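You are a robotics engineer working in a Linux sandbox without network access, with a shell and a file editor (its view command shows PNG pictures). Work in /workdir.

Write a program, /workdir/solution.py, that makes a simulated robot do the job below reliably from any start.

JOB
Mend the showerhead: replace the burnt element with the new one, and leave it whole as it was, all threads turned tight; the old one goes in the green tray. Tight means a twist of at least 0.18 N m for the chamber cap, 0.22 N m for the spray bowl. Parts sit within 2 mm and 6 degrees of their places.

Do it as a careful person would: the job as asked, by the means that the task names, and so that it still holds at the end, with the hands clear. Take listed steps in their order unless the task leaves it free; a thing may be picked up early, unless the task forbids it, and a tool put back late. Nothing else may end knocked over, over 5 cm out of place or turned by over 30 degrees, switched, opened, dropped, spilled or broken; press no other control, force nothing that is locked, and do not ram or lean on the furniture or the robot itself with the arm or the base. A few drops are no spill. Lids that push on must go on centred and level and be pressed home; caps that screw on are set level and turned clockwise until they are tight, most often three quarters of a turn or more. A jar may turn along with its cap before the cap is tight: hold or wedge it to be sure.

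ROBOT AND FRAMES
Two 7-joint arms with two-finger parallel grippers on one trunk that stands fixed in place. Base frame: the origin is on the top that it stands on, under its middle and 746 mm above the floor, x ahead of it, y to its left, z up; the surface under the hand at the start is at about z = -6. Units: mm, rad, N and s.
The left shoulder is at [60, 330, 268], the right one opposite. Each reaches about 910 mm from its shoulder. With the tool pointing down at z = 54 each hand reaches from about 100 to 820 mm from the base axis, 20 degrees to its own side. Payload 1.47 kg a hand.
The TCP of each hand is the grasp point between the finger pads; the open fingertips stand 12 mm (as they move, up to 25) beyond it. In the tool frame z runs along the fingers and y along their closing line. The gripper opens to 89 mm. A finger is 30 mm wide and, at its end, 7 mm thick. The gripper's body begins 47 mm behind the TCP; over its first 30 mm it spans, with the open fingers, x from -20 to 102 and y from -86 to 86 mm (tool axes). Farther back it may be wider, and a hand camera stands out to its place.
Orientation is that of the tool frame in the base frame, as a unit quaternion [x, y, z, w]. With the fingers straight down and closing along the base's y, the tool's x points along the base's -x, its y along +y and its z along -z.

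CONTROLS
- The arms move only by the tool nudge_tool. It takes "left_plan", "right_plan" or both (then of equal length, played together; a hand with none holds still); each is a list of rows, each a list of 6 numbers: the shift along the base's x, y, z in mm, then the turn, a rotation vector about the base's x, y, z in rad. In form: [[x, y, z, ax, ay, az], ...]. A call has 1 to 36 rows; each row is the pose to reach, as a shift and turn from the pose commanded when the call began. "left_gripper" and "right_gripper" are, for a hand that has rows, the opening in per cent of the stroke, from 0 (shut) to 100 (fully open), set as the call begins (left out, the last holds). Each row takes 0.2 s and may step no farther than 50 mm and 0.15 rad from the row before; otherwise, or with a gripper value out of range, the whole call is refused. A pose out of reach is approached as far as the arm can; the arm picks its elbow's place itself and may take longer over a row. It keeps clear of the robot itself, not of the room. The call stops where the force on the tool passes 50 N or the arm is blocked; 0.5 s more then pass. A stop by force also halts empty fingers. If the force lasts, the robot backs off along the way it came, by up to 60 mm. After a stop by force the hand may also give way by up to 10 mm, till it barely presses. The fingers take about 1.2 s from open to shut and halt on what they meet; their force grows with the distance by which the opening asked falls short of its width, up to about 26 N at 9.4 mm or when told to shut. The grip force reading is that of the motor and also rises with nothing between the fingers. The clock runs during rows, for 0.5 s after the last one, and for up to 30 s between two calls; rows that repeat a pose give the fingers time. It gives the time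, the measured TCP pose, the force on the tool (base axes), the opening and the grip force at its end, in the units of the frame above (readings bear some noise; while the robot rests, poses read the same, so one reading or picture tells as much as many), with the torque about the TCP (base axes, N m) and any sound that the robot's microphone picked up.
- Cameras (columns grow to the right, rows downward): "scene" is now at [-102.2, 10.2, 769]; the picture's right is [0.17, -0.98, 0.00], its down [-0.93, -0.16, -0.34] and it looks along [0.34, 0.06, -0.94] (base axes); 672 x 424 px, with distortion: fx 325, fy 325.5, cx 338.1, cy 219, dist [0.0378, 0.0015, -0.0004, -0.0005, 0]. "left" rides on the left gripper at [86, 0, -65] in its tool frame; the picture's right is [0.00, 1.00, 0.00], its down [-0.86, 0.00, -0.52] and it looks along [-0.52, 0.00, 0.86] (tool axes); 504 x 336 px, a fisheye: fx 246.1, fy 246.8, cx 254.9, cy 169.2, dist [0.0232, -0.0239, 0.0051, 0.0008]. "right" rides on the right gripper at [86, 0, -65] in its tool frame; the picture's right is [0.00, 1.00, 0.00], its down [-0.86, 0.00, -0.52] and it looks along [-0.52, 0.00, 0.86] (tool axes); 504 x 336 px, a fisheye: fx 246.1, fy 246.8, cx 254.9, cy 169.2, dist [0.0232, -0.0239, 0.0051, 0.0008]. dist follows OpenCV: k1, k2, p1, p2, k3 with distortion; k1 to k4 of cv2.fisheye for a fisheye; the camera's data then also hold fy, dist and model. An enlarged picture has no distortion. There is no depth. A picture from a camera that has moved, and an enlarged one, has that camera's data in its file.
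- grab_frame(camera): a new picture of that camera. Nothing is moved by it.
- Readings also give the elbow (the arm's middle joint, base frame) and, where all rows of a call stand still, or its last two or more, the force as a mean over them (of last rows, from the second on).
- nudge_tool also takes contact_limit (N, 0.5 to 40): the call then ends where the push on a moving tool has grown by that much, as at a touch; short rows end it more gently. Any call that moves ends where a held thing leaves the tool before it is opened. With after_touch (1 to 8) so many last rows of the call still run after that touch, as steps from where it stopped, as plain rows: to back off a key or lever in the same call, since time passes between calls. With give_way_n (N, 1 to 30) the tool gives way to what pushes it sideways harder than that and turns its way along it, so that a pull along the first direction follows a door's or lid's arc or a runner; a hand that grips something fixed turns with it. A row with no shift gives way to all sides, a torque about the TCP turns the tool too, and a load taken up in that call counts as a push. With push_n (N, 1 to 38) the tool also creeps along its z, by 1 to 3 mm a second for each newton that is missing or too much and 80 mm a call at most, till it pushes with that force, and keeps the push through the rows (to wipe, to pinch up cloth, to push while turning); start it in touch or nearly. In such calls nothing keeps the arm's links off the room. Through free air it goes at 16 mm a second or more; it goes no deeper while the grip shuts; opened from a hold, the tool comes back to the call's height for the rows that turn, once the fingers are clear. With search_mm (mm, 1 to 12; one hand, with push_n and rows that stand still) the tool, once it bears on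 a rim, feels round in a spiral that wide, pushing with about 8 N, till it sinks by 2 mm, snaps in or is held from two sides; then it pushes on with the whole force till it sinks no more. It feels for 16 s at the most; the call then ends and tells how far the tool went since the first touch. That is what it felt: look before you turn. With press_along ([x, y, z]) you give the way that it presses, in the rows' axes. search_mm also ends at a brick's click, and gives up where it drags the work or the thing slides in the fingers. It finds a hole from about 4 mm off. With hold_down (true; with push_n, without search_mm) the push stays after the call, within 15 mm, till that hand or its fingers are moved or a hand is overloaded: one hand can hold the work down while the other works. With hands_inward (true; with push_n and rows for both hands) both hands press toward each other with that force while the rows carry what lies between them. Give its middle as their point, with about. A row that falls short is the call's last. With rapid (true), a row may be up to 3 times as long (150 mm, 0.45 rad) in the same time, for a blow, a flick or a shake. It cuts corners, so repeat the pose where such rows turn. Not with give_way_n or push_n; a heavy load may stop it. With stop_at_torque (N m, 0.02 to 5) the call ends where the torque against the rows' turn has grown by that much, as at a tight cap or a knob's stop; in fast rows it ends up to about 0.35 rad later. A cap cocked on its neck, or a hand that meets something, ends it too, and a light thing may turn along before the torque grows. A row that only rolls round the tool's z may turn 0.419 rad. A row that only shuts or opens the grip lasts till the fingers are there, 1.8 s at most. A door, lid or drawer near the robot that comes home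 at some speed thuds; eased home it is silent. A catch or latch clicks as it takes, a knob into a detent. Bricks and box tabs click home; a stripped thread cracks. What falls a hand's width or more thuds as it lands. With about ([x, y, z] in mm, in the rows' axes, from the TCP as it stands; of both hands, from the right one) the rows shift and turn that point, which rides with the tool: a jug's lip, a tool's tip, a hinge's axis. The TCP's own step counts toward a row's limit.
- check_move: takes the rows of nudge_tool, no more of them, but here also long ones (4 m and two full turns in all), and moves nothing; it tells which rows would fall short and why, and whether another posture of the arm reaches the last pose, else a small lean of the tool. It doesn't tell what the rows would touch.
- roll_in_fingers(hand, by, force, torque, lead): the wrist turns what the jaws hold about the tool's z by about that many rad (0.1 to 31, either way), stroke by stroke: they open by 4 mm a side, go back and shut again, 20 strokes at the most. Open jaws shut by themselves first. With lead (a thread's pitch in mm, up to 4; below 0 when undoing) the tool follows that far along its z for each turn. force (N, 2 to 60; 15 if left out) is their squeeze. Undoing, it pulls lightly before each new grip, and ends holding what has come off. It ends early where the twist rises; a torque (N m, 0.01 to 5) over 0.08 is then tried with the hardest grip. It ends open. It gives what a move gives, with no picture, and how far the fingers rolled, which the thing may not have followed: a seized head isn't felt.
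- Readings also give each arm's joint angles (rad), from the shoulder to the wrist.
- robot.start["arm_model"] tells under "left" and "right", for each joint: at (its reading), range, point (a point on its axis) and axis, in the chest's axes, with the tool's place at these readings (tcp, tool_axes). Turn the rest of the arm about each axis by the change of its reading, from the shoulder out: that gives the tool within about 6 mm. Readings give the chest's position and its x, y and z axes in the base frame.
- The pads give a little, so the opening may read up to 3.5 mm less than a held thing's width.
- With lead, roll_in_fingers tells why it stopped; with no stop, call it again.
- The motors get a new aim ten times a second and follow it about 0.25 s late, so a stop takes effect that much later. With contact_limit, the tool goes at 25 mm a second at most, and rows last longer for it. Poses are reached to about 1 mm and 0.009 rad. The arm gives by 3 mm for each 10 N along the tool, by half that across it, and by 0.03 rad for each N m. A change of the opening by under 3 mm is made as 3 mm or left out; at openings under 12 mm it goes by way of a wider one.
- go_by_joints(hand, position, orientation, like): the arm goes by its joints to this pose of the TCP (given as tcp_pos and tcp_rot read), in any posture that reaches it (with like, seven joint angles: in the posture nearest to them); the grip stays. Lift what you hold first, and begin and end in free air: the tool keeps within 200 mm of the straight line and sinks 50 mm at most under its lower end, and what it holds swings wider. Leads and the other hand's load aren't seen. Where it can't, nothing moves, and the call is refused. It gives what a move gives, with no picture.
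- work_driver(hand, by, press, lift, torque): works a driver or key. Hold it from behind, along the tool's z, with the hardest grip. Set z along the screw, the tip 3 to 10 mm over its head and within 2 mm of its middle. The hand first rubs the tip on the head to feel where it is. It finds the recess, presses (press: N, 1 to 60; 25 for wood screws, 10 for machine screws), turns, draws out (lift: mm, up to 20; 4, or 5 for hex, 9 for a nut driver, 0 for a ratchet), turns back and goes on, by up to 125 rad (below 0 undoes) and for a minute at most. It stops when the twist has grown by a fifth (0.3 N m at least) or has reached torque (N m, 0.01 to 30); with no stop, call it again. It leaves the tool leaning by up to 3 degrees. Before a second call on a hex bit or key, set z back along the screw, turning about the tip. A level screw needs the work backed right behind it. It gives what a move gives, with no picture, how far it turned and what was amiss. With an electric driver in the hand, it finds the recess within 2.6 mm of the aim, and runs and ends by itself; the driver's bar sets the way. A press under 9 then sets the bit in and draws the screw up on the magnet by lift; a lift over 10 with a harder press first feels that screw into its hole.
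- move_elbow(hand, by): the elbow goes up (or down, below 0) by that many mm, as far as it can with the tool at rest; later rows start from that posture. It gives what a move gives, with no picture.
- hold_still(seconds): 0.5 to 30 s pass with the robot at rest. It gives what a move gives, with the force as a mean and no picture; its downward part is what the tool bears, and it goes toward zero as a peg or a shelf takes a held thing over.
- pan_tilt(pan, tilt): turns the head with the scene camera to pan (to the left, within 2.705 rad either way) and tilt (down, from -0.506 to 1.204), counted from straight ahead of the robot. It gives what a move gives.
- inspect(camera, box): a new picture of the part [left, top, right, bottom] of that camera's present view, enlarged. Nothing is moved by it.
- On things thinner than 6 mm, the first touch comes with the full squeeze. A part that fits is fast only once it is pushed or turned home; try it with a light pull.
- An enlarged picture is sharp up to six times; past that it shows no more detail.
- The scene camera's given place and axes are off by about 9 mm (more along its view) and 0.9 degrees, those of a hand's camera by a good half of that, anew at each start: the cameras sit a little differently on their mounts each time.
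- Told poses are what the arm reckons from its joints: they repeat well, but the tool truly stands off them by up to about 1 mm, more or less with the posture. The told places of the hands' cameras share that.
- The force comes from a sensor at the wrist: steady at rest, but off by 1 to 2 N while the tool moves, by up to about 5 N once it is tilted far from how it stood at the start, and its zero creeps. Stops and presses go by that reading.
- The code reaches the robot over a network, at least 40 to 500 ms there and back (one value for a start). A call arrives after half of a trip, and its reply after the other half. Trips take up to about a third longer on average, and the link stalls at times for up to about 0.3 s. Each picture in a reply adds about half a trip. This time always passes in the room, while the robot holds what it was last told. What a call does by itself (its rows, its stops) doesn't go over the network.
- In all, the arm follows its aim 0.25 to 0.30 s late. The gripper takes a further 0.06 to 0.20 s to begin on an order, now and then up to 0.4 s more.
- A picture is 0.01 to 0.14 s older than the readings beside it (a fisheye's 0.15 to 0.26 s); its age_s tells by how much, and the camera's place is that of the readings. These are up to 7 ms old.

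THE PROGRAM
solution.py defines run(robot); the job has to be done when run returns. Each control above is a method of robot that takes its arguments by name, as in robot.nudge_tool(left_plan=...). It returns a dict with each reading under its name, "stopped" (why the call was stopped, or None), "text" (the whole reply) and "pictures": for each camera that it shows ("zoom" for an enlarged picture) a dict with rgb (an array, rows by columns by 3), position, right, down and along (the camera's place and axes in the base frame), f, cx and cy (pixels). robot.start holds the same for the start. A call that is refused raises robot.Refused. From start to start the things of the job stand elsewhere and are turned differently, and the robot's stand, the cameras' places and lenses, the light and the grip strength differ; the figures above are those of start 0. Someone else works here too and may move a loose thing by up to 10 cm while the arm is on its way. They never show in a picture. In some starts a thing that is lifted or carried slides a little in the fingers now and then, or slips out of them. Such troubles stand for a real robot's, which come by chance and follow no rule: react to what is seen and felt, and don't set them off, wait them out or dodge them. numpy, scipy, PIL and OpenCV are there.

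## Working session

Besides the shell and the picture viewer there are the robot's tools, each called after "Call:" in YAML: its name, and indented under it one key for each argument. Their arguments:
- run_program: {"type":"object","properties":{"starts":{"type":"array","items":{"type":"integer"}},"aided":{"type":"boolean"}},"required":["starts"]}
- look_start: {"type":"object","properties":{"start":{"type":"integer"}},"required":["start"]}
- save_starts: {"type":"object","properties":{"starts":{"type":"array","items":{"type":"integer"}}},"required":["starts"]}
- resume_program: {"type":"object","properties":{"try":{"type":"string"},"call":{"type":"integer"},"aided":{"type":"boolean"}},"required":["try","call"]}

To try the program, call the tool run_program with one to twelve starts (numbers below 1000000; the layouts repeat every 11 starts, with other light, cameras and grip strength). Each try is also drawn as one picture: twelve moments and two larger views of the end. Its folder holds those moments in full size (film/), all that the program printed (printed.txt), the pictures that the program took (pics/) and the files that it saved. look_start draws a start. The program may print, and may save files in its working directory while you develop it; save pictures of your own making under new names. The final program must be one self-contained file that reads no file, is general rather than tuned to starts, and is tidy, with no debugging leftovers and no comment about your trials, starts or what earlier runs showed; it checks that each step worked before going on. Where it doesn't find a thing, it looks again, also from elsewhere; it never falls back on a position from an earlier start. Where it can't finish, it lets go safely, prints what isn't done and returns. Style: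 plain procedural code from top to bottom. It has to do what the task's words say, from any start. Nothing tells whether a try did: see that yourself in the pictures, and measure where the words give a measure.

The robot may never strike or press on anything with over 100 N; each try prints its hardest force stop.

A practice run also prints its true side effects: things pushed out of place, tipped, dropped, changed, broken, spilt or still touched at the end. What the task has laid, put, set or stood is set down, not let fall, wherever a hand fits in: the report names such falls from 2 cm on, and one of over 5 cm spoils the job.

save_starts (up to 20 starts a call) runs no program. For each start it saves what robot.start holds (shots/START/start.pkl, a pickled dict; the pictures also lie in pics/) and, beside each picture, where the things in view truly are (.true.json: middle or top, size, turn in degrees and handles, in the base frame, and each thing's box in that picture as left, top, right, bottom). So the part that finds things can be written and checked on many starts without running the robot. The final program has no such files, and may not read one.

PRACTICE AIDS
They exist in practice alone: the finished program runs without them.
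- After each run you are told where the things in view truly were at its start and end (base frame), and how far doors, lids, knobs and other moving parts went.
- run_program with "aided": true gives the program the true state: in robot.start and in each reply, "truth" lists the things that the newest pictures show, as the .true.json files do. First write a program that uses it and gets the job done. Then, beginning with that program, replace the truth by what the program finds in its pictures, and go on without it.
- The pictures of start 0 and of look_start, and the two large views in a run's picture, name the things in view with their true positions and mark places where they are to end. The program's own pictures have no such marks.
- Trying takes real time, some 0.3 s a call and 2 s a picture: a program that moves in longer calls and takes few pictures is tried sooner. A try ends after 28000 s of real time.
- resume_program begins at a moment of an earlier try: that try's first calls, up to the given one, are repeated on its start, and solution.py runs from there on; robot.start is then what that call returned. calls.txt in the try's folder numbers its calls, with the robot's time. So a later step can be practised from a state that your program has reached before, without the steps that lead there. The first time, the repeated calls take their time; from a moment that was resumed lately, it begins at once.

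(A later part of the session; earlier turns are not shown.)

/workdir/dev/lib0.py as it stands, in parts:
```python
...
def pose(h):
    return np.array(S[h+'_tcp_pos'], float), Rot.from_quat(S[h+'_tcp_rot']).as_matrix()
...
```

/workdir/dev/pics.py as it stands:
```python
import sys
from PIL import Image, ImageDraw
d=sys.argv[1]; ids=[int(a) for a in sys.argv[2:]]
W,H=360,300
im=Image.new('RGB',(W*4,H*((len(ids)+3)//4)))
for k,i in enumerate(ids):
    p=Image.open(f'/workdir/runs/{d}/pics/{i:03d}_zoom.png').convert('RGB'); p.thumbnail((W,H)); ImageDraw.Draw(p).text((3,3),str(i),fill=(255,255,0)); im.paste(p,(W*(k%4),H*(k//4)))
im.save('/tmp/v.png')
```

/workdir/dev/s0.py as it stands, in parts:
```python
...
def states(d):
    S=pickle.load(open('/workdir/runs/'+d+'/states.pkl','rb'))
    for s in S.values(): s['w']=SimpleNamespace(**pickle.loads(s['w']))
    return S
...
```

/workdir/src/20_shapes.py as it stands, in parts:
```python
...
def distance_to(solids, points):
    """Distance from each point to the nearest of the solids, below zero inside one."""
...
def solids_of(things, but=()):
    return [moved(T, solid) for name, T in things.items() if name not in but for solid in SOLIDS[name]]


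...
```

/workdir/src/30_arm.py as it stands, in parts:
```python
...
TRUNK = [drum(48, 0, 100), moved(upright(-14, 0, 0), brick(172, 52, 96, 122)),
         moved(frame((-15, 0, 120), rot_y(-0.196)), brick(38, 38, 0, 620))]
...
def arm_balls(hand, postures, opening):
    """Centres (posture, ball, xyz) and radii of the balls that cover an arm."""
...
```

```bash
cd /workdir && grep -n "^def " src/70_looking.py && sed -n '/^def calibrate/,/^def [a-bd-z]/p' src/70_looking.py && sed -n '/^def is_calibrated/,/^$/p' src/70_looking.py; head -60 runs/043_start109/log.txt | grep -v settle | cut -c1-150
```

```text
14:def note_cameras(w, pictures):
23:def is_calibrated(w, hand):
27:def raw_pixels(w, name, points):
35:def zoom(w, name, points):
50:def turn_head(w, point):
59:def hover(w, hand, point, distance, pitch=LOOKING_DOWN, roll=0.0):
77:def rest_height(w, name):
81:def is_screwed_on(w, name):
85:def is_astray(w, name, T):
90:def attitudes_of(w, name):
104:def all_but(w, name):
111:def has_hue(view, name, T):
124:def likeness(view, model, T, solids, share=1.0):
130:def best_fit(view, name, poses, play, reach, solids=(), pivot=None, share=1.0):
146:def guesses(view, name, attitude, near, radius, pitch, doubt, solids):
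162:def with_spins(name, attitudes, count):
169:def is_among(T, attitudes, margin):
174:def spot(w, camera, name, near, radius, tilt=0.0, attitudes=None):
210:def tiles_round(near, width, radius):
216:def free_hands(w, point):
222:def scan(w, camera, name, near, radius):
231:def sightings(w, name, near, radius, hand_near):
247:def move_showerhead(w, motion):
254:def note_pose(w, name, T):
271:def look_closely(w, hand, name):
281:def seek(w, name, near, radius, hand_near=None):
295:def find(w, name, hand_near=None):
307:def measure_load(w, hand):
325:def fit_camera(w, hand):
355:def calibrate(w, hand):
364:def find_pipe(w, hand):
381:def locate_showerhead(w):
396:def look_for_leaflet(w):
408:def correct_scene_camera(w):
417:def survey(w):
439:def tray_is_filled(w, hand):
def calibrate(w, hand):
    """Calibrate a hand's camera, if that isn't done yet. True if it is."""
    for _ in range(3):
        if is_calibrated(w, hand) or fit_camera(w, hand):
            return True
        find(w, 'bowl')
    return False


def find_pipe(w, hand):
def is_calibrated(w, hand):
    return w.cameras[hand].doubt < 1

 10   15.3 spot scene leaflet (400, 0) 450 [0. 0. 0. 0.]
 13   26.4 spot scene leaflet (-400, 0) 450 [0.81 0.44 0.   0.  ]
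 14   26.4 best fit leaflet True 1.63
 14   26.4 SEEN leaflet [0. 0. 0.]
 17   38.8 spot scene bowl [200  50] 210 [0.84 0.65 0.6  0.33]
 18   38.8 best fit bowl True 1.36
 21   48.1 travel left 28 [120.39 -41.5  286.81   0.2    0.35] True
 22   48.1 best fit bowl True 2.1
 22   48.1 SEEN bowl [0. 0. 0.] err [ 5.71 -4.74  4.94] 0.4 tilt 0
 24   52.2 travel left 7 [140.24 -68.91 324.61   0.16   0.2 ] True
 25   52.2 best fit bowl True 2.18
 25   52.2 SEEN bowl [ 1.14 -1.48  0.74] err [ 6.84 -6.22  3.74] 0.3 tilt 0
 28   60.9 travel left 26 [ 172.99 -105.97  250.29   -2.24    0.  ] True
 29   60.9 best fit bowl True 2.1
 29   60.9 SEEN bowl [-16.24   5.67   0.14] err [-9.4  -0.55  3.14] 0.3 tilt 0
 31   66.4 travel left 17 [162.79 -33.93 233.07  -0.7    0.4 ] True
 34   70.7 swing left False [162.79 -33.93 233.07  -0.7    0.4 ]
 35   70.7 best fit bowl True 2.06
 35   70.7 SEEN bowl [10.04 -8.12  3.03] err [ 0.64 -8.68  6.03] 0.2 tilt 0
 37   75.8 travel left 15 [ 157.18 -114.13  250.99    0.53   -0.3 ] True
 38   75.8 best fit bowl True 1.93
 38   75.8 SEEN bowl [ 9.47  4.4  -2.4 ] err [10.11 -4.28  0.6 ] 0.1 tilt 0
 40   80.8 travel left 14 [ 138.94 -106.34  250.29    1.78    0.  ] True
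 41   80.8 best fit bowl True 2.04
 41   80.8 SEEN bowl [-2.85 11.13  0.5 ] err [7.26 6.85 3.5 ] 0.2 tilt 0
 41   80.8 calibrated left 5 [  3.     3.71   6.48  -0.49   0.16   0.16 147.28 -93.18  36.91   0.16] 1.77
 41   80.8 SEEN bowl [-6.97 -7.04  0.  ] err [ 0.28 -0.18 -0.09] 0.2 tilt 0
 43   86.9 travel left 19 [124.91 -37.76 297.27   0.18   0.35] True
 44   86.9 best fit bowl True 2.22
 44   86.9 SEEN bowl [0.24 0.12 0.14] err [ 0.53 -0.06  0.05] 0.3 tilt 0
 45   86.9 pipe [ 0.8   0.1   0.07  0.01 -0.02 -0.05]
 51   96.4 SEEN body [0. 0. 0.] err [0.53 0.44 0.91] 0.2 tilt 0
 52   96.4 spot scene bowl [147.53 -93.06] 40 [0.83 0.82 0.62 0.31]
 53   96.4 best fit bowl True 1.37
 56  101.0 spot scene leaflet [-243.61 -122.25] 40 [0.82 0.   0.   0.  ]
 57  101.0 best fit leaflet True 1.65
 57  101.0 SEEN leaflet [-3.55 -4.34  4.45] err [1.84 0.41 5.36] 0.1 tilt 0
 60  106.3 spot scene tray [147.13  36.94] 210 [0.89 0.87 0.46 0.  ]
 61  106.3 best fit tray True 1.93
 64  115.6 travel left 28 [215.5  120.01 159.16   0.11   0.35] True
 65  115.6 spot left tray [197.23 137.26] 30 [0.93 0.85 0.84 0.51]
 66  115.6 best fit tray True 1.88
 66  115.6 SEEN tray [0. 0. 0.] err [ 1.7  -1.14  0.36] -0.2 tilt 0
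 70  121.7 spot scene new element [147.13  36.94] 210 [0.61 0.61 0.36 0.  ]
 71  121.7 best fit new element True 1.35
 74  131.3 travel left 29 [117.16  71.96 211.76   0.14   0.35] True
 76  134.1 swing left False [117.16  71.96 211.76   0.14   0.35]
 77  134.1 spot left new element [139.5   16.56] 30 [0.77 0.74 0.61 0.  ]
 78  134.1 best fit new element True 1.55
 78  134.1 SEEN new element [0. 0. 0.] err [ 0.44 -0.05  1.59] -0.3 tilt 0
 84  142.3 spot scene block [194.7  134.86] 210 [0.97 0.97 0.69 0.69]
 85  142.3 best fit block True 1.4
 88  152.5 travel left 34 [ 63.31 184.67 259.48  -0.06   0.35] True
 89  152.5 spot left block [  2.92 124.94] 30 [0.99 0.99 0.   0.  ]
 90  152.5 best fit block True 1.41
 90  152.5 SEEN block [0. 0. 0.] err [0.52 0.29 0.58] -0.3 tilt 0
 95  161.1 site left [0.   0.   0.   0.   0.   0.26] 24.14
 99  170.1 travel left 27 [147.53 -93.06 198.91   1.37   0.  ] True
101  171.6 travel left 3 [147.53 -93.06 198.91   1.37   0.  ] True
102  171.6 best fit bowl True 2.21
```

```bash
cd /workdir && sed -n '1,76p;174,362p' src/70_looking.py
```

```text
# ---------------------------------------------------------------- looking for things

HEAD_TILT = 1.2
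LOOKING_DOWN = 0.35
SYMMETRY = {'body': 1, 'leaflet': 1, 'block': 4}
HUES = {'cap': (-0.7, 0, 0.7), 'disc': (0.35, 0, -0.35), 'tray': (-1, 1, 0)}
PRINTED_DISC_AND_CAP = [(0, -150, 198), (0, -54, 208)]
BEHIND_LEAFLET = moved(upright(400, 0, 0), brick(500, 1000, -100, 1200))
LOOKALIKES = [('old element', 'new element', drum(28, 0, 100)), ('new element', 'tray', brick(130, 100, 0, 70)),
              ('bowl', 'leaflet', moved(PAGE, brick(60, 420, 0, 300)))]
CLOSE_BY = 18.0


def note_cameras(w, pictures):
    """Keep where the cameras sit: that of the scene in the base frame, a hand's in its tool frame."""
    for name, picture in pictures.items():
        camera = w.cameras.setdefault(name, SimpleNamespace(fix=np.eye(4), doubt=12.0))
        camera.mount = np.linalg.inv(w.pose.get(name, np.eye(4))) @ pose_in(picture)
        camera.f, camera.centre = picture['f'], np.array([picture['cx'], picture['cy']])
        camera.size, camera.fisheye = np.array(picture['rgb'].shape[1::-1]), picture.get('model') == 'fisheye'


def is_calibrated(w, hand):
    return w.cameras[hand].doubt < 1


def raw_pixels(w, name, points):
    """About where points lie in a camera's whole picture."""
    camera = w.cameras[name]
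    p = apply(np.linalg.inv(w.pose.get(name, np.eye(4)) @ camera.mount @ camera.fix), points)
    angle = np.arctan2(np.linalg.norm(p[:, :2], axis=1), p[:, 2])[:, None]
    return camera.centre + camera.f * unit(p[:, :2]) * (angle if camera.fisheye else np.tan(np.minimum(angle, 1.3)))


def zoom(w, name, points):
    """An enlarged view of the points, as far as the camera has them in its field; None if it has none."""
    camera, pixels = w.cameras[name], raw_pixels(w, name, points)
    rim = np.array([50 * camera.fisheye, 0])
    low, high = np.clip([pixels.min(0) - 6, pixels.max(0) + 6], rim, camera.size - rim)
    if (high - low).min() < 12:
        return None
    half = np.maximum((high - low) / 2, min(0.4 * (high - low).max(), camera.size[1] / 2))
    half = np.maximum(half, camera.size[0] / 12)
    middle = np.clip((low + high) / 2, half, camera.size - half)
    box = np.r_[middle - half, middle + half].round().astype(int).tolist()
    picture = command(w, 'inspect', camera=name, box=box)['pictures']['zoom']
    return view_from(picture, camera.fix, robot_solids(w, name))


def turn_head(w, point):
    camera = w.cameras['scene']
    if np.abs(raw_pixels(w, 'scene', [point]) / camera.size - 0.5).max() > 0.3:
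        x, y, _ = point - camera.mount[:3, 3]
        pan = float(np.clip(np.arctan2(y, x), -2.7, 2.7))
        command(w, 'pan_tilt', pan=pan, tilt=HEAD_TILT)
        note_cameras(w, command(w, 'grab_frame', camera='scene')['pictures'])


def hover(w, hand, point, distance, pitch=LOOKING_DOWN, roll=0.0):
    """Bring a hand's camera to where it sees a point, as nearly as may be in the way asked. True if it is there."""
    make_way(w, [OTHER[hand]])
    camera = w.cameras[hand]
    gaze, poses, costs = apply(camera.mount, (0, -0.2 * distance, distance)), [], []
    for turn, *aside in product(np.arange(0, 6.2, 0.39), (0, -0.25, 0.25), (0, -0.25, 0.25), (0, 0.4)):
        axes = rot_z(turn) @ DOWN @ rot_y(pitch)
        poses.append(frame(point - axes @ gaze + distance * np.array(aside), axes))
        costs.append(20 * np.linalg.norm(aside))
    stations = np.array([station_of(hand, T) for T in poses])
    gaps = arm_gaps(w, hand, usual_postures(hand, stations), w.opening[hand])
    eyes = np.array([(T @ camera.mount)[:3, 3] for T in poses])
    usable = (gaps > 10) & (inside_table(w, eyes[:, :2]) > -200)
    usable &= ~hidden_by(solids_of(w.things, but=w.lost) + TRUNK + ARM_FEET, point, eyes)
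    costs = costs + 10 * np.abs(stations[:, 3] - roll) - np.minimum(gaps, 35)
    return any(travel(w, hand, station) for station in stations[usable][np.argsort(costs[usable])][:12:4])


def spot(w, camera, name, near, radius, tilt=0.0, attitudes=None):
    """Look for a thing within a radius of a place. Gives its pose, or None."""
    attitudes, shape, near = attitudes or attitudes_of(w, name), surface_points(name), near[:2]
    shapes = np.vstack([apply(T, shape) - (*middle_of(name, T), 0) for T in attitudes])
    size, span = np.abs(shape[:, 1]).max(), np.linalg.norm(shapes[:, :2], axis=1).max()
    field = radius + (span if name in PARTS else min(1.4 * size, span))
    view = zoom(w, camera, np.vstack([ring(field, z, 16, *near)[:, :3] for z in np.sort(shapes[:, 2])[[0, -1]]]))
    if view is None:
        return None
    doubt, distance = w.cameras[camera].doubt, np.linalg.norm(np.r_[near, attitudes[0][2, 3]] - view.pose[:3, 3])
    astray, close = any(is_astray(w, name, T) for T in attitudes), radius <= CLOSE_BY + doubt
    pitch = max(radius / 25, doubt / 6, astray * size / (30 if close else 12))
    pitch, tilt = np.clip(pitch, max(1.2, size / 50), min(size / 7, 9)), max(tilt, 0.15 * astray)
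    play = np.array([10, 10, doubt + 100 * tilt, tilt, tilt, 0.003 if name == 'body' else 0.3])
    doubt = max(doubt, 4 * (astray and close))
    reach, others = max(2.5, (2 if name == 'leaflet' else 1) * pitch * view.f / distance), all_but(w, name)
    poses = [T for attitude in with_spins(name, attitudes, 8 if close else 3)
             for T in guesses(view, name, attitude, near, radius, pitch, doubt, others)[:4 if close else 12]]
    if close:
        expected = [w.things[name]] if name in w.things and name not in w.lost else []
        return best_fit(view, name, expected + poses, play, reach, others)
    poses = [fit(view, model_of(name, T), T, play, reach, others) for T in poses]
    poses = [T for T in poses if not astray or is_among(T, attitudes, 8 + 2 * doubt)]
    scores = np.array([likeness(view, model_of(name, T), T, others, 0.7) * (1 - 0.12 * lies(T)) for T in poses])
    log(w, 'spot', camera, name, near, radius, np.sort(scores)[::-1][:4])  # dbg
    for _ in range(3):
        if not scores.any():
            break
        lead = poses[scores.argmax()]
        T = spot(w, camera, name, middle_of(name, lead), CLOSE_BY, tilt, [lead] if astray else None)
        if T is not None and (not astray or is_among(T, attitudes, 8 + 2 * doubt)):
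            return T
        scores *= [apart(lead, other) > CLOSE_BY or lies(other) != lies(lead) for other in poses]
    return None


def tiles_round(near, width, radius):
    steps = width * np.arange(-(radius // width), radius // width + 1)
    offsets = sorted(product(steps, steps), key=np.linalg.norm)
    return [near + offset for offset in np.array(offsets) if np.linalg.norm(offset) <= radius]


def free_hands(w, point):
    """The hands that may go and look at a point, the handier one first."""
    return sorted((hand for hand in HANDS if hand != w.holder), key=lambda hand: (
        abs(np.linalg.norm(point[:2] - SHOULDER[hand][:2]) - 420) + 20 * w.cameras[hand].doubt))


def scan(w, camera, name, near, radius):
    """Look round a place; for a lost element a quarter at a time, as it takes fine detail to know one that lies."""
    if name in w.lost and 'element' in name:
        for corner in product((-radius / 2, radius / 2), repeat=2):
            yield spot(w, camera, name, near + corner, radius / 2)
    else:
        yield spot(w, camera, name, near, radius)


def sightings(w, name, near, radius, hand_near):
    """Poses at which a thing seems to be: seen by a hand that is near, from the head, then from above."""
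    if hand_near:
        yield from scan(w, hand_near, name, near, 120)
    tiles = tiles_round(near, 400, radius)
    for some in (tiles[:1], tiles[1:]):
        make_way(w, HANDS)
        for tile in some:
            turn_head(w, np.r_[tile, w.table + 60])
            yield from scan(w, 'scene', name, tile, 210)
        for tile in some:
            for hand in free_hands(w, tile):
                if hover(w, hand, np.r_[tile, w.table + 140], 330):
                    yield from scan(w, hand, name, tile, 210)


def move_showerhead(w, motion):
    for name in w.mounted + ['body']:
        if name in w.things:
            T = motion @ w.things[name]
            w.things[name] = upright(*T[:2, 3], rest_height(w, name), yaw_of(T))


def note_pose(w, name, T):
    """Keep where a thing was seen, turned as little as its symmetry allows from how it was before.
    A part that is screwed on also tells where the body is."""
    before = w.things.get(name, T)
    spin = yaw_of(np.linalg.inv(before) @ T)
    if not (lies(T) and lies(before)) and not (name in PARTS and PARTS[name].round):
        spin -= wrap(spin, 2 * np.pi / SYMMETRY.get(name, 2))
    T = T @ upright(0, 0, 0, -spin)
    if name == 'body':
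        move_showerhead(w, T @ np.linalg.inv(before))
    elif is_screwed_on(w, name):
        move_showerhead(w, frame(T[:3, 3] - before[:3, 3]))
    w.things[name] = T if is_astray(w, name, T) else upright(*T[:2, 3], rest_height(w, name), yaw_of(T))
    w.lost.pop(name, None)
    log_seen(w, name, before, T)  # dbg


def look_closely(w, hand, name):
    """Measure a thing where it is thought to be. False if it isn't there."""
    if name in w.mounted and 'element' in name:
        name = 'body'
    T = spot(w, hand, name, middle_of(name, w.things[name]), CLOSE_BY)
    if T is not None and is_calibrated(w, hand):
        note_pose(w, name, T)
    return T is not None


def seek(w, name, near, radius, hand_near=None):
    """Look for a thing round a place, and make sure of it from close by. True if found."""
    for sighting in sightings(w, name, near, radius, hand_near):
        if sighting is None:
            continue
        top = np.r_[middle_of(name, sighting), apply(sighting, surface_points(name))[:, 2].max() + 3]
        for hand, roll in product(free_hands(w, top), (0, 1.5)):
            T = spot(w, hand, name, top, 30) if hover(w, hand, top, 240, roll=roll) else None
            if T is not None:
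                note_pose(w, name, T)
                return True
    return False


def find(w, name, hand_near=None):
    """Look for a thing that isn't where it was, if need be with both hands."""
    if name not in w.lost:
        w.lost[name] = middle_of(name, w.things[name])
    near = w.lost[name]
    found = seek(w, name, near, 0 if w.holder else 600, hand_near)
    if not found and w.holder:
        release_pipe(w)
        found = seek(w, name, near, 600)
    require(found, f'the {name} is nowhere to be seen')


def measure_load(w, hand):
    """See how the load sits in the fingers. One that isn't about where it should be counts as askew.
    Of an element too little shows to tell more than how far it has slid down."""
    load, tool = w.load[hand], w.pose[hand]
    T, pivot = tool @ load.in_tool, upright(*apply(tool, (0, 0, 18)), yaw_of(tool))
    leeway, swing, share = (0, 0.02, 0.7) if 'element' in load.name else (5, 0.04, 1.0)
    shape = apply(T, surface_points(load.name))
    view = zoom(w, hand, np.vstack([shape, shape - (0, 0, 14)]))
    slides = [pivot[:3, :3] @ (x, 0, -drop) for x, drop in product(range(-leeway, leeway + 1), range(-3, 14))]
    poses = search(view, model_of(load.name), T[:3, 3] + np.array(slides), 1, [yaw_of(T)])
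    play = np.array([0.3 + leeway / 2, 0.3, 4, 0.005, swing, 0.01])
    seen = best_fit(view, load.name, [T] + poses, play, 4.0, pivot=pivot, share=share)
    log_held(w, hand, seen)  # dbg
    load.askew = seen is None and leeway > 0
    if seen is not None:
        load.in_tool = np.linalg.inv(tool) @ seen


def fit_camera(w, hand):
    """Find how a hand's camera truly sits, and the table's height, from views of the bowl. True if they agree."""
    camera, views = w.cameras[hand], []
    for way in ((270, 0.2, 0), (190, 0, -2.3), (190, 0.4, -0.9), (190, -0.3, 0.5), (190, 0, 1.9)):
        if hover(w, hand, apply(w.things['bowl'], (0, 0, 92)), *way):
            T = spot(w, hand, 'bowl', w.things['bowl'][:2, 3], 30, tilt=0.03)
            if T is not None:
                told = w.pose[hand] @ camera.mount
                views.append((told, np.linalg.inv(told @ camera.fix) @ T))
                note_pose(w, 'bowl', T)

    def misses(x):
        bowls = [told @ from_step(x[:6]) @ seen for told, seen in views]
        rows = [np.r_[T[:3, 3] - x[6:9], T[:2, 2], wrap(yaw_of(T) - x[9], np.pi)] for T in bowls]
        return np.r_[np.ravel(rows / np.repeat([0.4, 0.004], 3)), x[:6] / np.repeat([5, 0.008], 3),
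                     (x[8] - rest_height(w, 'bowl')) / w.cameras[OTHER[hand]].doubt ** 2]

    if len(views) < 4:
        return False
    result = least_squares(misses, np.r_[np.zeros(6), w.things['bowl'][:3, 3], yaw_of(w.things['bowl'])])
    log(w, 'calibrated', hand, len(views), result.x * np.r_[1, 1, 1, 57, 57, 57, 1, 1, 1, 57], np.abs(result.fun).max())  # dbg
    if np.abs(result.fun).max() > 7:
        return False
    camera.fix, camera.doubt = from_step(result.x[:6]), 0.7
    rise = result.x[8] - rest_height(w, 'bowl')
    w.table, w.things = w.table + rise, {name: raised(T, rise) for name, T in w.things.items()}
    note_pose(w, 'bowl', upright(*result.x[6:]))
    return True


def calibrate(w, hand):
    """Calibrate a hand's camera, if that isn't done yet. True if it is."""
    for _ in range(3):
        if is_calibrated(w, hand) or fit_camera(w, hand):
            return True
        find(w, 'bowl')
    return False
```

```bash
cd /workdir && ls runs/043_start109/ runs/043_start109/film | head -30; grep -n "TRUNK\b\|ARM_FEET" src/*.py | head; sed -n '/^TRUNK/,/^$/p' src/*.py; grep -n "^ *50[3-7] \|^ *72[1-6] " runs/043_start109/calls.txt | cut -c1-250; cat dev/s0.py | head -50
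```

```text
runs/043_start109/:
calls.txt
film
film.png
log.txt
pics
printed.txt
shots.pkl
solution.py
states.pkl

runs/043_start109/film:
00_0s.png
01_101s.png
02_260s.png
03_654s.png
04_1002s.png
05_1522s.png
06_2445s.png
07_3013s.png
08_3706s.png
09_4564s.png
10_5612s.png
11_6244s.png
src/30_arm.py:13:TRUNK = [drum(48, 0, 100), moved(upright(-14, 0, 0), brick(172, 52, 96, 122)),
src/30_arm.py:15:ARM_FEET = [moved(upright(*SHOULDER[hand][:2], 0), solid) for hand in HANDS
src/40_plan.py:25:    gaps = distance_to(solids + TRUNK, centres) - radii
src/40_plan.py:28:    own = np.minimum(own, distance_to(ARM_FEET, far)) - radii[PAST_WRIST]
src/40_plan.py:67:    return np.minimum(distance_to(solids_of(w.things) + TRUNK + ARM_FEET, points), to_arm).min(-1)
src/40_plan.py:367:    gaps = distance_to(solids + TRUNK + ARM_FEET, np.array([apply(T, points) for T in way])).min(1)
src/40_plan.py:437:    room = np.minimum(load_gaps(w, points, holder), distance_to(TRUNK, points).min(1) - 30) - radius
src/60_edges.py:217:    solids = TRUNK + ARM_FEET + [moved(upright(*SHOULDER[hand][:2], 0), drum(68, 0, 100)) for hand in HANDS]
src/70_looking.py:72:    usable &= ~hidden_by(solids_of(w.things, but=w.lost) + TRUNK + ARM_FEET, point, eyes)
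TRUNK = [drum(48, 0, 100), moved(upright(-14, 0, 0), brick(172, 52, 96, 122)),
         moved(frame((-15, 0, 120), rot_y(-0.196)), brick(38, 38, 0, 620))]
ARM_FEET = [moved(upright(*SHOULDER[hand][:2], 0), solid) for hand in HANDS
            for solid in (drum(64, -10, 30), drum(50, 30, 200),
                          moved(upright(-25, 0, 0), brick(170, 136, -10, 6)))]
UNDER_ROBOT = list(product((-40, 115), (-390, 390)))

503:503 1120.3 s go_by_joints
504:504 1120.4 s check_move
505:505 1121.2 s nudge_tool
506:506 1123.1 s nudge_tool
507:507 1124.5 s nudge_tool
721:721 1698.1 s go_by_joints
722:722 1698.2 s check_move
723:723 1698.3 s inspect
724:724 1712.0 s nudge_tool
725:725 1714.3 s nudge_tool
726:726 1716.6 s nudge_tool
exec(open('/workdir/dev/vlib.py').read())
def states(d):
    S=pickle.load(open('/workdir/runs/'+d+'/states.pkl','rb'))
    for s in S.values(): s['w']=SimpleNamespace(**pickle.loads(s['w']))
    return S
def show(S,a,b,hand):
    for c in range(a,b+1):
        if c in S:
            s=S[c]; w=s['w']; like=s['arguments'].get('like')
            print(c,s['control'][:5],w.posture[hand],w.pose[hand][:3,3].round(),'tilt',round(180-np.degrees(tilt_of(w.pose[hand]))),'gap',arm_gaps(w,hand,w.posture[hand][None],w.opening[hand]).round(), '' if like is None else np.abs(JOINT_SENSE[hand]*like-w.posture[hand]).max().round(2))
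def why(w,hand,st,opening,skip=()):
    q=usual_postures(hand,np.array([above(np.array(st,float),h) for h in (0,30,60)])); c,r=arm_balls(hand,np.nan_to_num(q),opening)
    out={}
    for n,sol in [(n,solids_of({n:T})) for n,T in w.things.items() if n not in skip]+[('trunk',TRUNK),('unk',w.unknown)]:
        g=(distance_to(sol,c)-r).min(0); out[n]=(round(float(g.min())),int(g.argmin())) if sol else (99,0)
    out['self']=(float(room_gaps(w,hand,q,opening,[]).min().round()),); out['other']=(round(float(ball_gaps(c,r,*present_balls(w,OTHER[hand])).min())),)
    print('  ',hand,np.array(st).round(2),q[0],{k:v for k,v in out.items() if v[0]<8})
```

```bash
cd /workdir && cat > /tmp/a.py <<'E'
exec(open('/workdir/dev/s0.py').read())
S=states('043_start109')
np.set_printoptions(precision=2,suppress=True,linewidth=160)
for c,hand in ((506,'right'),(507,'right'),(725,'left'),(726,'left'),(932,'right'),(1134,'left'),(1331,'right')):
    w=S[c]['w']; q=w.posture[hand][None]; cc,r=arm_balls(hand,q,w.opening[hand])
    out={}
    for n,sol in [(n,solids_of({n:T})) for n,T in w.things.items()]+[('trunk',TRUNK)]:
        g=(distance_to(sol,cc)-r).min(0); out[n]=(round(float(g.min())),int(g.argmin()))
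    print(c,hand,w.pose[hand][:3,3],{k:v for k,v in out.items() if v[0]<25}, w.force[hand], w.holder)
print({n:T[:3,3].round() for n,T in w.things.items()}, w.things['new element'][:3,2])
E
python3 /tmp/a.py; python3 dev/pics.py 043_start109 723 1131 2>&1 | tail -2; ls runs/043_start109/pics | awk -F_ '$1>715 && $1<730'
```

```text
506 right [ 86.4 -53.6  52.1] {'body': (1, 25), 'new element': (11, 22), 'trunk': (23, 22)} [0.3 1.2 0.9] None
507 right [ 86.9 -53.3  85. ] {'body': (20, 25), 'trunk': (23, 22)} [0.2 1.4 0.8] None
725 left [ 85.8 -53.   41.9] {'body': (-1, 23), 'new element': (3, 25), 'trunk': (22, 25)} [-0.5  0.6 -0.1] None
726 left [ 86.1 -52.3  83.2] {'body': (20, 22), 'trunk': (23, 25)} [-0.6  0.9 -0.5] None
932 right [ 95.8 -43.   81.3] {'body': (18, 25), 'trunk': (7, 23)} [ 0.4  2.3 -0.5] None
1134 left [ 98.1 -43.6  81.7] {'body': (17, 22), 'trunk': (8, 25)} [5.1 0.  0.3] None
1331 right [ 94.4 -45.7  84.2] {'cap': (10, 21), 'body': (18, 22), 'trunk': (3, 26)} [-0.1  1.8 -0.9] None
{'cap': array([210.,  -4.,  -8.]), 'disc': array([  43., -139.,   -8.]), 'bowl': array([-151.,  175.,   -8.]), 'leaflet': array([-247., -127.,   -8.]), 'body': array([150., -94.,  -8.]), 'tray': array([193., 137.,  -8.]), 'new element': array([ 59., -63.,   9.]), 'block': array([  5., 127.,  -8.])} [ 0.89  0.44 -0.09]
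    fp = builtins.open(filename, "rb")
FileNotFoundError: [Errno 2] No such file or directory: '/workdir/runs/043_start109/pics/723_zoom.png'
720_zoom.json
720_zoom.png
726_zoom.json
726_zoom.png
```

```bash
cd /workdir && for n in cap bowl disc "new element"; do echo "$n: $(cat runs/03[5-9]_*/log.txt runs/04*/log.txt 2>/dev/null | grep " touch $n " | sed "s/.*touch $n //" | awk '{printf "%.0f ", $1}' | tr ' ' '\n' | sort -n | uniq -c | awk '{printf "%s×%s ", $2,$1}')"; done; grep -h " searched " runs/0[234]*/log.txt | cut -c1-80; grep -n "set down\|block\|Stopped" runs/043_start117/log.txt | tail -12 | cut -c1-170;  tail -25 runs/043_start117/log.txt | grep -v settle | cut -c1-200
```

```text
cap: 6×3 7×42 8×4 9×2 71×1 
bowl: 5×12 6×25 7×6 8×2 9×1 
disc: -0×5 0×5 1×33 9×2 
new element: -3×1 -2×1 -1×7 -0×6 0×11 1×6 2×3 7×1 8×1 9×5 10×2 12×1 13×1 20×1 22×1 
312  618.9 searched new element 0.53 [ 0.9 -3.1  9.8]
279  508.4 searched cap 37.9 [0.9 0.3 0.6]
277  517.6 searched new element -0.39 [-0.1  1.8  8.4]
331  616.9 searched new element 2.3 [0.7 0.  1.2]
355  561.0 searched new element 6.21 [-0.4  0.   0.3]
352  569.5 searched new element 4.29 [-0.3  0.2  0.5]
263  514.8 searched new element -2.87 [ 0.  -0.4  0.5]
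362  707.6 searched disc 0.44 [0.4 9.6 5.1]
361  590.0 searched new element 0.2 [ 0.4 -0.7  0.3]
263  455.4 searched new element -0.27 [-0.3 -0.2 -0.2]
309  509.5 searched cap 10.03 [-0.8 11.1  3.5]
262  418.6 searched new element -2.48 [-0.1 -1.   1.4]
370  730.8 searched new element -1.91 [ 0.3 -0.6  0.4]
358  582.9 searched new element 1.38 [ 0.6 -0.2  0.5]
279  537.1 searched new element -3.28 [-0.8 -0.4  0.8]
351  701.8 searched disc -0.27 [ 0.4 -2.5  7.3]
349  657.1 searched new element -4.67 [ 0.6 -1.2  8.8]
317  552.8 searched new element -0.23 [-0.1 -0.1  6.2]
370  680.3 searched new element -3.42 [ 1.2 -0.6  0.6]
312  516.6 searched new element 0.49 [-0.8 -0.5  0. ]
346  575.5 searched cap 8.0 [-4.3  2.1  6. ]
447  924.5 searched bowl 9.02 [-1.   0.   6.5]
379  693.0 searched new element -1.93 [-0.7 -0.3  0.5]
542 1061.4 searched bowl 6.06 [ 0.8 -2.5  6.5]
397  740.0 searched cap 8.21 [2.5 5.3 8.3]
623 1207.8 searched disc 0.23 [-7.3  2.2  6. ]
276  528.8 searched new element 3.1 [ 0.9 -1.3  7.8]
374  676.3 searched new element -0.28 [-1.1  0.   1.7]
248  512.9 searched new element 0.04 [ 0.1 -0.5  0.6]
249  458.3 searched new element 0.66 [-1.   1.8  5.8]
317  643.7 searched cap 6.56 [2.8 2.7 2.9]
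319  513.4 searched new element 0.44 [-0.7  0.5  1. ]
276  493.0 searched new element 0.99 [ 0.5 -0.7  0.8]
272  531.3 searched new element 0.28 [-0.3  0.   0.7]
303  590.8 searched cap 67.0 [-0.1  0.5 -0.1]
307  527.4 searched cap 7.12 [-2.5 10.6  4.7]
337:480  816.8 spot right block [252.89 -70.28] 30 [0.99 0.72 0.   0.  ]
338:481  816.8 best fit block True 1.41
339:481  816.8 SEEN block [ 37.73 -45.61  -0.07] err [ 0.58 -0.07 -2.33] -0.2 tilt 0
341:486  822.7 best fit block True 1.34
342:486  822.7 SEEN block [0.54 0.38 0.87] err [ 1.12  0.31 -1.4 ] -0.3 tilt 0
347:492  832.3 set down False 22.2 [0.1 0.3 0.2]
349:495  835.4 best fit block True 1.32
350:495  835.4 HELD block [ 0.42 -0.21 -1.08] 0.22 true [ 1.6  -0.43 -1.36] 0
355:498  842.8 set down True 1.08 [0.1 0.  0.8]
356:501  845.7 best fit block True 1.28
357:501  845.7 SEEN block [ 0.11 -0.38 -0.51] err [ 1.18  0.73 -1.69] 0.5 tilt 0
362:506  852.5 block [204.0, -40.0, -1.0] -45.0 0 [-8.0, 6.0]
486  822.7 SEEN block [0.54 0.38 0.87] err [ 1.12  0.31 -1.4 ] -0.3 tilt 0
492  832.3 set down False 22.2 [0.1 0.3 0.2]
494  835.4 travel right 9 [204.64 -38.95  86.8    2.82  -0.  ] True
495  835.4 best fit block True 1.32
495  835.4 HELD block [ 0.42 -0.21 -1.08] 0.22 true [ 1.6  -0.43 -1.36] 0
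498  842.8      > nudge_tool stopped in row 9 (right hand): touch
498  842.8 set down True 1.08 [0.1 0.  0.8]
501  845.7 best fit block True 1.28
501  845.7 SEEN block [ 0.11 -0.38 -0.51] err [ 1.18  0.73 -1.69] 0.5 tilt 0
506  852.5 body [165.0, 142.0, 23.0] -53.0 0 [-8.0, 54.0]
506  852.5 new element [188.0, 112.0, 50.0] 128.0 0 [19.0, 81.0]
506  852.5 bowl [189.0, 111.0, 81.0] -51.0 0 [37.0, 126.0]
506  852.5 leaflet [388.0, 128.0, 124.0] -88.0 0 [-8.0, 257.0]
506  852.5 block [204.0, -40.0, -1.0] -45.0 0 [-8.0, 6.0]
506  852.5 tray [73.0, -146.0, -4.0] -105.0 0 [-8.0, 20.0]
506  852.5 disc [205.0, 142.0, 95.0] -81.0 0 [87.0, 104.0]
506  852.5 cap [205.0, 142.0, 71.0] 81.0 0 [44.0, 99.0]
506  852.5 old element [69.0, -148.0, 10.0] 93.0 95 [-11.0, 31.0]
```

```bash
cd /workdir && sed -n '1,260p' src/40_plan.py | sed -n '/^def stations_round/,/^def plan_offers/p'; grep -n "^def " src/40_plan.py; cat dev/block.py
```

```text
def stations_round(hand, T, tool_on_thing, ways):
    """Stations that put the tool so on a thing at pose T, for so many ways to turn it on its axis."""
    return np.array([station_of(hand, T @ upright(0, 0, 0, 2 * np.pi * way / ways) @ tool_on_thing)
                     for way in range(ways)])


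def is_barred(w, stations):
    """Which of the stations are much like one that the arm has failed to reach."""
    steps = np.atleast_2d(stations)[:, None] - np.reshape(w.barred, (-1, 5))
    return (np.abs(steps) < (8, 8, 8, 0.3, 0.1)).all(2).any(1)


def roomiest(w, hand, stations, opening, but=(), favour_first=0):
    """The station with room on the way down to it that takes the least rolling, and its gap."""
    heights = np.linspace(0, LOOK_HEIGHT, 4)
    postures = usual_postures(hand, [above(*pair) for pair in product(stations, heights)])
    gaps = arm_gaps(w, hand, postures, opening, but).reshape(len(stations), -1).min(1)
    gaps[is_barred(w, stations)] = -np.inf
    roll = stations[:, 3]
    merit = np.minimum(gaps, WIDE_GAP) - np.abs(roll + w.posture[hand][6]) - 1.2 * np.abs(roll)
    merit[0] += favour_first
    return stations[merit.argmax()], gaps[merit.argmax()]


def leaning(pitch):
    """Pose of a tool that leans about its fingertips' lower corner, which stays near the origin and at its level."""
    corner = np.array([-15 * np.sign(pitch), 0, FINGER_LENGTH])
    return frame((corner[0] * (1 - abs(pitch)), 0, 0), DOWN @ rot_y(pitch)) @ frame(-corner)


def grips_for(name):
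    """Ways to grip a part that stands, the plainest first: the tool's pose on it, the width gripped, a handicap."""
    part, grips = PARTS[name], []
    across = [(0, part.width)] + [(np.pi / 2, 2 * SOLIDS[name][-1].half[0])] * (not part.round)
    for pitch, (turn, width) in product((0, 0.3, -0.3, 0.55, -0.55), across):
        handicap = len(grips) + 8 * ('element' not in name and len(grips) > 0)
        grips.append((upright(0, 0, part.grip - FINGER_LENGTH, turn) @ leaning(pitch), width, handicap))
    return grips


def tray_stations(w, hand, in_tool, opening):
    """Sets of stations that lay an element in the tray so that it sinks toward the middle, the flattest first."""
    rim, balls, ways = apply(w.things['tray'], EDGES['tray'][0][:, :3]), tool_balls(opening), []
    for pitch, offset in product((1.2, 0.9, 0.6, 0.3, 0, -0.3, -0.6), (0, 20, -20)):
        tool = frame(axes=DOWN @ rot_y(pitch))
        part = tool @ in_tool
        lowest = apply(part, surface_points('old element'))[:, 2].min()
        on_floor = frame(-np.r_[part[:2, 3] + 28 * unit(part[:2, 2]), lowest]) @ tool
        stations = stations_round(hand, w.things['tray'] @ upright(offset, 0, TRAY_FLOOR), on_floor, ANY_WAY)
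        free = [(cdist(rim, apply(pose_at(hand, station), balls[:, :3])) - balls[:, 3]).min() > 3
                for station in stations]
        if 0.25 < tilt_of(part) < 1.7 and any(free):
            ways.append((abs(offset) / 50 - tilt_of(part), stations[free]))
    return [stations for _, stations in sorted(ways, key=lambda way: way[0])]


def plan_tray(w, hand, in_tool, opening):
    """The station and gap for laying an element in the tray: the flattest way that has room enough."""
    best = None, -np.inf
    for stations in tray_stations(w, hand, in_tool, opening):
        station, gap = roomiest(w, hand, stations, opening, ['tray'])
        if gap > best[1]:
            best = station, gap
        if gap > WIDE_GAP - 4:
            break
    return best


def seat_of(w, name):
    return w.things['body'] @ upright(0, 0, PARTS[name].seat, w.seat_yaw.get(name, np.pi / 2))


def onward_gap(w, hand, name, tool_on_thing, opening):
    """The gap that the hand will have where an element that it grips in this way has to go."""
    other = OTHER[hand]
    if other in w.load:
        w = supposing(w, load={}, posture={**w.posture, other: usual_postures(other, REST[other])[0]},
                      things={thing: T for thing, T in w.things.items() if thing != name})
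    if name == 'old element':
        return plan_tray(w, hand, np.linalg.inv(tool_on_thing), opening)[1]
    stations = stations_round(hand, seat_of(w, name), tool_on_thing, 2)
    return roomiest(w, hand, stations, opening, w.mounted + ['body'])[1]


def rated(station, gap, width, handicap):
    merit = min(gap, 16) + 20 * (gap > 3) - handicap
    return SimpleNamespace(station=station, gap=gap, width=width, plain=handicap == 0, merit=merit)


def grips_on_lying(w, hand, name, but):
    """Rated grips on a part that has fallen over. In a plain one it can be handed over."""
    T = w.things[name]
    tilt = min((way.tilt for way in WAYS_TO_LIE[name]), key=lambda tilt: abs(tilt - tilt_of(T)))
15:def ball_gaps(centres, radii, other_centres, other_radii):
22:def room_gaps(w, hand, postures, opening, solids):
36:def present_balls(w, hand):
40:def supposing(w, **changes):
45:def load_pose(w, hand):
49:def with_loads(w, hands):
54:def arm_gaps(w, hand, postures, opening, but=()):
63:def load_gaps(w, points, other_arm):
70:def through(corners, longest_step):
77:def passing_gap(w, hand, postures):
94:def route_gap(w, hand, corners):
98:def climb_gap(w, hand, station, top):
104:def plan_routes(w, hand, start, goal):
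127:def nearest_posture(hand, T, like):
132:def hops_through(w, hand, corners):
141:def length_of(hand, hops):
147:def plan_swing(w, hand, goal):
168:def stations_round(hand, T, tool_on_thing, ways):
174:def is_barred(w, stations):
180:def roomiest(w, hand, stations, opening, but=(), favour_first=0):
192:def leaning(pitch):
198:def grips_for(name):
208:def tray_stations(w, hand, in_tool, opening):
224:def plan_tray(w, hand, in_tool, opening):
236:def seat_of(w, name):
240:def onward_gap(w, hand, name, tool_on_thing, opening):
252:def rated(station, gap, width, handicap):
257:def grips_on_lying(w, hand, name, but):
271:def grips_on_standing(w, hand, name, but):
283:def plan_grip(w, hand, name, slacks=(0, 4, 8, 13, 20, 100)):
298:def plan_offers(w, hand):
317:def hold_pose(body, out, side):
324:def plan_hold(w, worker, body, errands):
358:def plan_shift(w, hand, goal, margin):
383:def errands_of(w, hand):
398:def inside_table(w, spots):
405:def plan_site(w, reluctance):
429:def free_spots(w, name):
_tidy_up = tidy_up
def tidy_up(w):
    rng = np.random.default_rng(int(1000 * abs(w.table))); home = w.homes['block']
    shift_showerhead(w, w.homes['body'])
    sol = solids_of(w.things, ['block']) + TRUNK + ARM_FEET; places = []
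    while len(places) < 8:
        a = rng.uniform(0, 6.28); P = frame(np.r_[np.cos(a), np.sin(a), 0] * rng.uniform(55, 90)) @ home @ upright(0, 0, 0, rng.uniform(-.7, .7))
        if distance_to(sol, apply(P, surface_points('block'))).min() > 8 and inside_table(w, P[:2, 3]) > 20: places.append(P)
    move_part(w, 'block', lambda w, hand: set_down(w, hand, places, 1))
    print('BLOCK', DBG.truth['block']['centre'], DBG.truth['block']['yaw'], DBG.calls)
    w.things['block'] = home; w.dropped = True; make_way(w, HANDS)
    _tidy_up(w)
    print('BLOCK', DBG.truth['block']['centre'], DBG.truth['block']['yaw'], DBG.calls)
```

```bash
cd /workdir && for s in 117 119; do echo == $s; cat runs/043_start$s/printed.txt | cut -c1-150 | tail -8; grep -v settle runs/043_start$s/log.txt | tail -42 | head -33 | cut -c1-200; done
```

```text
== 117
BLOCK [251.0, -70.0, -1.0] -58.0 470
MOVED block [ 38. -46.] 816.8
Stopped: there is no place to set down the block.
The showerhead is mended.
END new [ 0  1 58]t0 bowl[ 1  0 89]t0 old t 95 (11, 25, 468) (136, 253) cpu 55
438  759.0 shifted 10 [0.1 1.4 0.5] 0.0
441  761.9 best fit bowl True 2.16
441  761.9 SEEN bowl [ 0.3  -0.53 -0.48] err [ 0.26  0.04 -2.75] 0.1 tilt 0
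450  777.1 swing right False [213.84 -24.46  76.74  -2.65   0.  ]
452  777.1 best fit block True 1.32
452  777.1 SEEN block [-0.06  1.07  0.93] err [ 0.79  1.61 -1.33] -0.5 tilt 0
458  786.5 set down False 21.8 [-0.1  0.1  0.1]
458  786.5 set down False 21.8 [-0.1  0.1  0.1]
458  786.5 set down False 21.8 [-0.1  0.1  0.1]
460  789.4 travel right 11 [250.57 -70.02  86.3   -1.96  -0.01] True
461  789.4 best fit block True 1.34
461  789.4 HELD block [ 0.68 -0.2  -0.86] 0.42 true [ 2.06  0.07 -1.49] 0
467  799.3      > nudge_tool stopped in row 10 (right hand): touch
467  799.3 set down True 0.96 [0.  0.5 0.5]
470  802.4 best fit block True 1.35
470  802.4 SEEN block [-0.51 -0.21 -0.86] err [-0.17  0.17 -2.17] -0.0 tilt 0
475  809.0 spot scene block [213.84 -24.46] 210 [0.95 0.74 0.   0.  ]
476  809.0 best fit block True 1.38
479  816.8 travel right 26 [ 210.42 -112.94  160.42   -0.18    0.35] True
480  816.8 spot right block [252.89 -70.28] 30 [0.99 0.72 0.   0.  ]
481  816.8 best fit block True 1.41
481  816.8 SEEN block [ 37.73 -45.61  -0.07] err [ 0.58 -0.07 -2.33] -0.2 tilt 0
484  822.7 swing right False [251.58 -70.07  76.74   2.76   0.  ]
486  822.7 best fit block True 1.34
486  822.7 SEEN block [0.54 0.38 0.87] err [ 1.12  0.31 -1.4 ] -0.3 tilt 0
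492  832.3 set down False 22.2 [0.1 0.3 0.2]
494  835.4 travel right 9 [204.64 -38.95  86.8    2.82  -0.  ] True
495  835.4 best fit block True 1.32
495  835.4 HELD block [ 0.42 -0.21 -1.08] 0.22 true [ 1.6  -0.43 -1.36] 0
498  842.8      > nudge_tool stopped in row 9 (right hand): touch
498  842.8 set down True 1.08 [0.1 0.  0.8]
501  845.7 best fit block True 1.28
501  845.7 SEEN block [ 0.11 -0.38 -0.51] err [ 1.18  0.73 -1.69] 0.5 tilt 0
== 119
SLID cap [2.14 0.81 3.15] 0 814.3
BLOCK [207.0, -420.0, -2.0] -79.0 572
MOVED block [ -2. -56.] 1211.1
Stopped: there is no place to set down the block.
The showerhead is mended.
END new [ 0  0 58]t0 bowl[ 0  0 90]t0 old t 95 (20, 25, 383) (189, 581) cpu 68
527 1113.9 SEEN bowl [ 0.02 -0.16  0.24] err [-0.42  0.31 -0.86] -0.0 tilt 0
538 1134.3 shifted 8 [1.6 0.  0.7] -0.02
541 1138.2 best fit bowl True 2.17
541 1138.2 SEEN bowl [-0.49 -0.17 -0.07] err [-0.77  0.41 -0.91] -0.0 tilt 0
548 1155.5 travel right 21 [ 212.4  -362.12   80.48    0.13   -0.3 ] True
549 1155.5 best fit block True 1.34
549 1155.5 SEEN block [-1.24  0.25  0.66] err [-1.39  0.39 -0.18] -0.2 tilt 0
565 1181.7 travel right 9 [ 209.   -419.01   90.84    0.72   -0.3 ] True
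566 1181.7 best fit block True 1.01
566 1181.7 HELD block [-0.6   0.29 -0.83] 0.68 true [ 0.35  0.39 -0.88] 0
569 1191.0      > nudge_tool stopped in row 9 (right hand): touch
569 1191.0 set down True 1.2 [ 0.  -0.1  1.3]
572 1195.2 best fit block True 1.35
572 1195.2 SEEN block [ 0.5   0.04 -0.81] err [-0.67  0.38 -0.44] -0.2 tilt 0
575 1199.8 spot scene block [ 208.85 -361.86] 210 [0. 0. 0. 0.]
577 1205.2 travel right 13 [ 147.99 -361.64  376.76    0.35    0.35] True
578 1205.2 spot right block [ 208.85 -361.86] 210 [0.96 0.   0.   0.  ]
579 1205.2 best fit block True 1.4
581 1211.1 travel right 11 [ 212.89 -392.93  257.83   -0.04    0.35] True
582 1211.1 spot right block [ 207.76 -418.36] 30 [0.98 0.65 0.5  0.  ]
583 1211.1 best fit block True 1.39
583 1211.1 SEEN block [ -1.65 -56.48  -0.14] err [ 0.2   1.66 -1.04] -0.1 tilt 0
586 1219.2 swing right False [ 207.87 -421.83   80.48    2.32    0.3 ]
588 1219.2 best fit block True 1.36
588 1219.2 SEEN block [-0.15 -1.28 -0.13] err [ 0.05  0.38 -0.96] -0.2 tilt 0
595 1234.1 set down False 22.1 [ 0.  -1.4 -0.3]
597 1240.8 travel right 19 [ 265.5  -163.78   90.8     1.68    0.3 ] True
598 1240.8 best fit block True 1.16
598 1240.8 HELD block [-0.19 -0.14 -0.33] 0.27 true [ 0.61 -0.21 -0.89] 0
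600 1249.2      > nudge_tool stopped in row 10 (right hand): touch
600 1249.2 set down True 0.44 [ 0.3 -0.9  1.1]
603 1253.0 best fit block True 1.38
603 1253.0 SEEN block [-0.24  0.23 -0.34] err [ 0.41 -0.61 -0.74] -0.6 tilt 0
```

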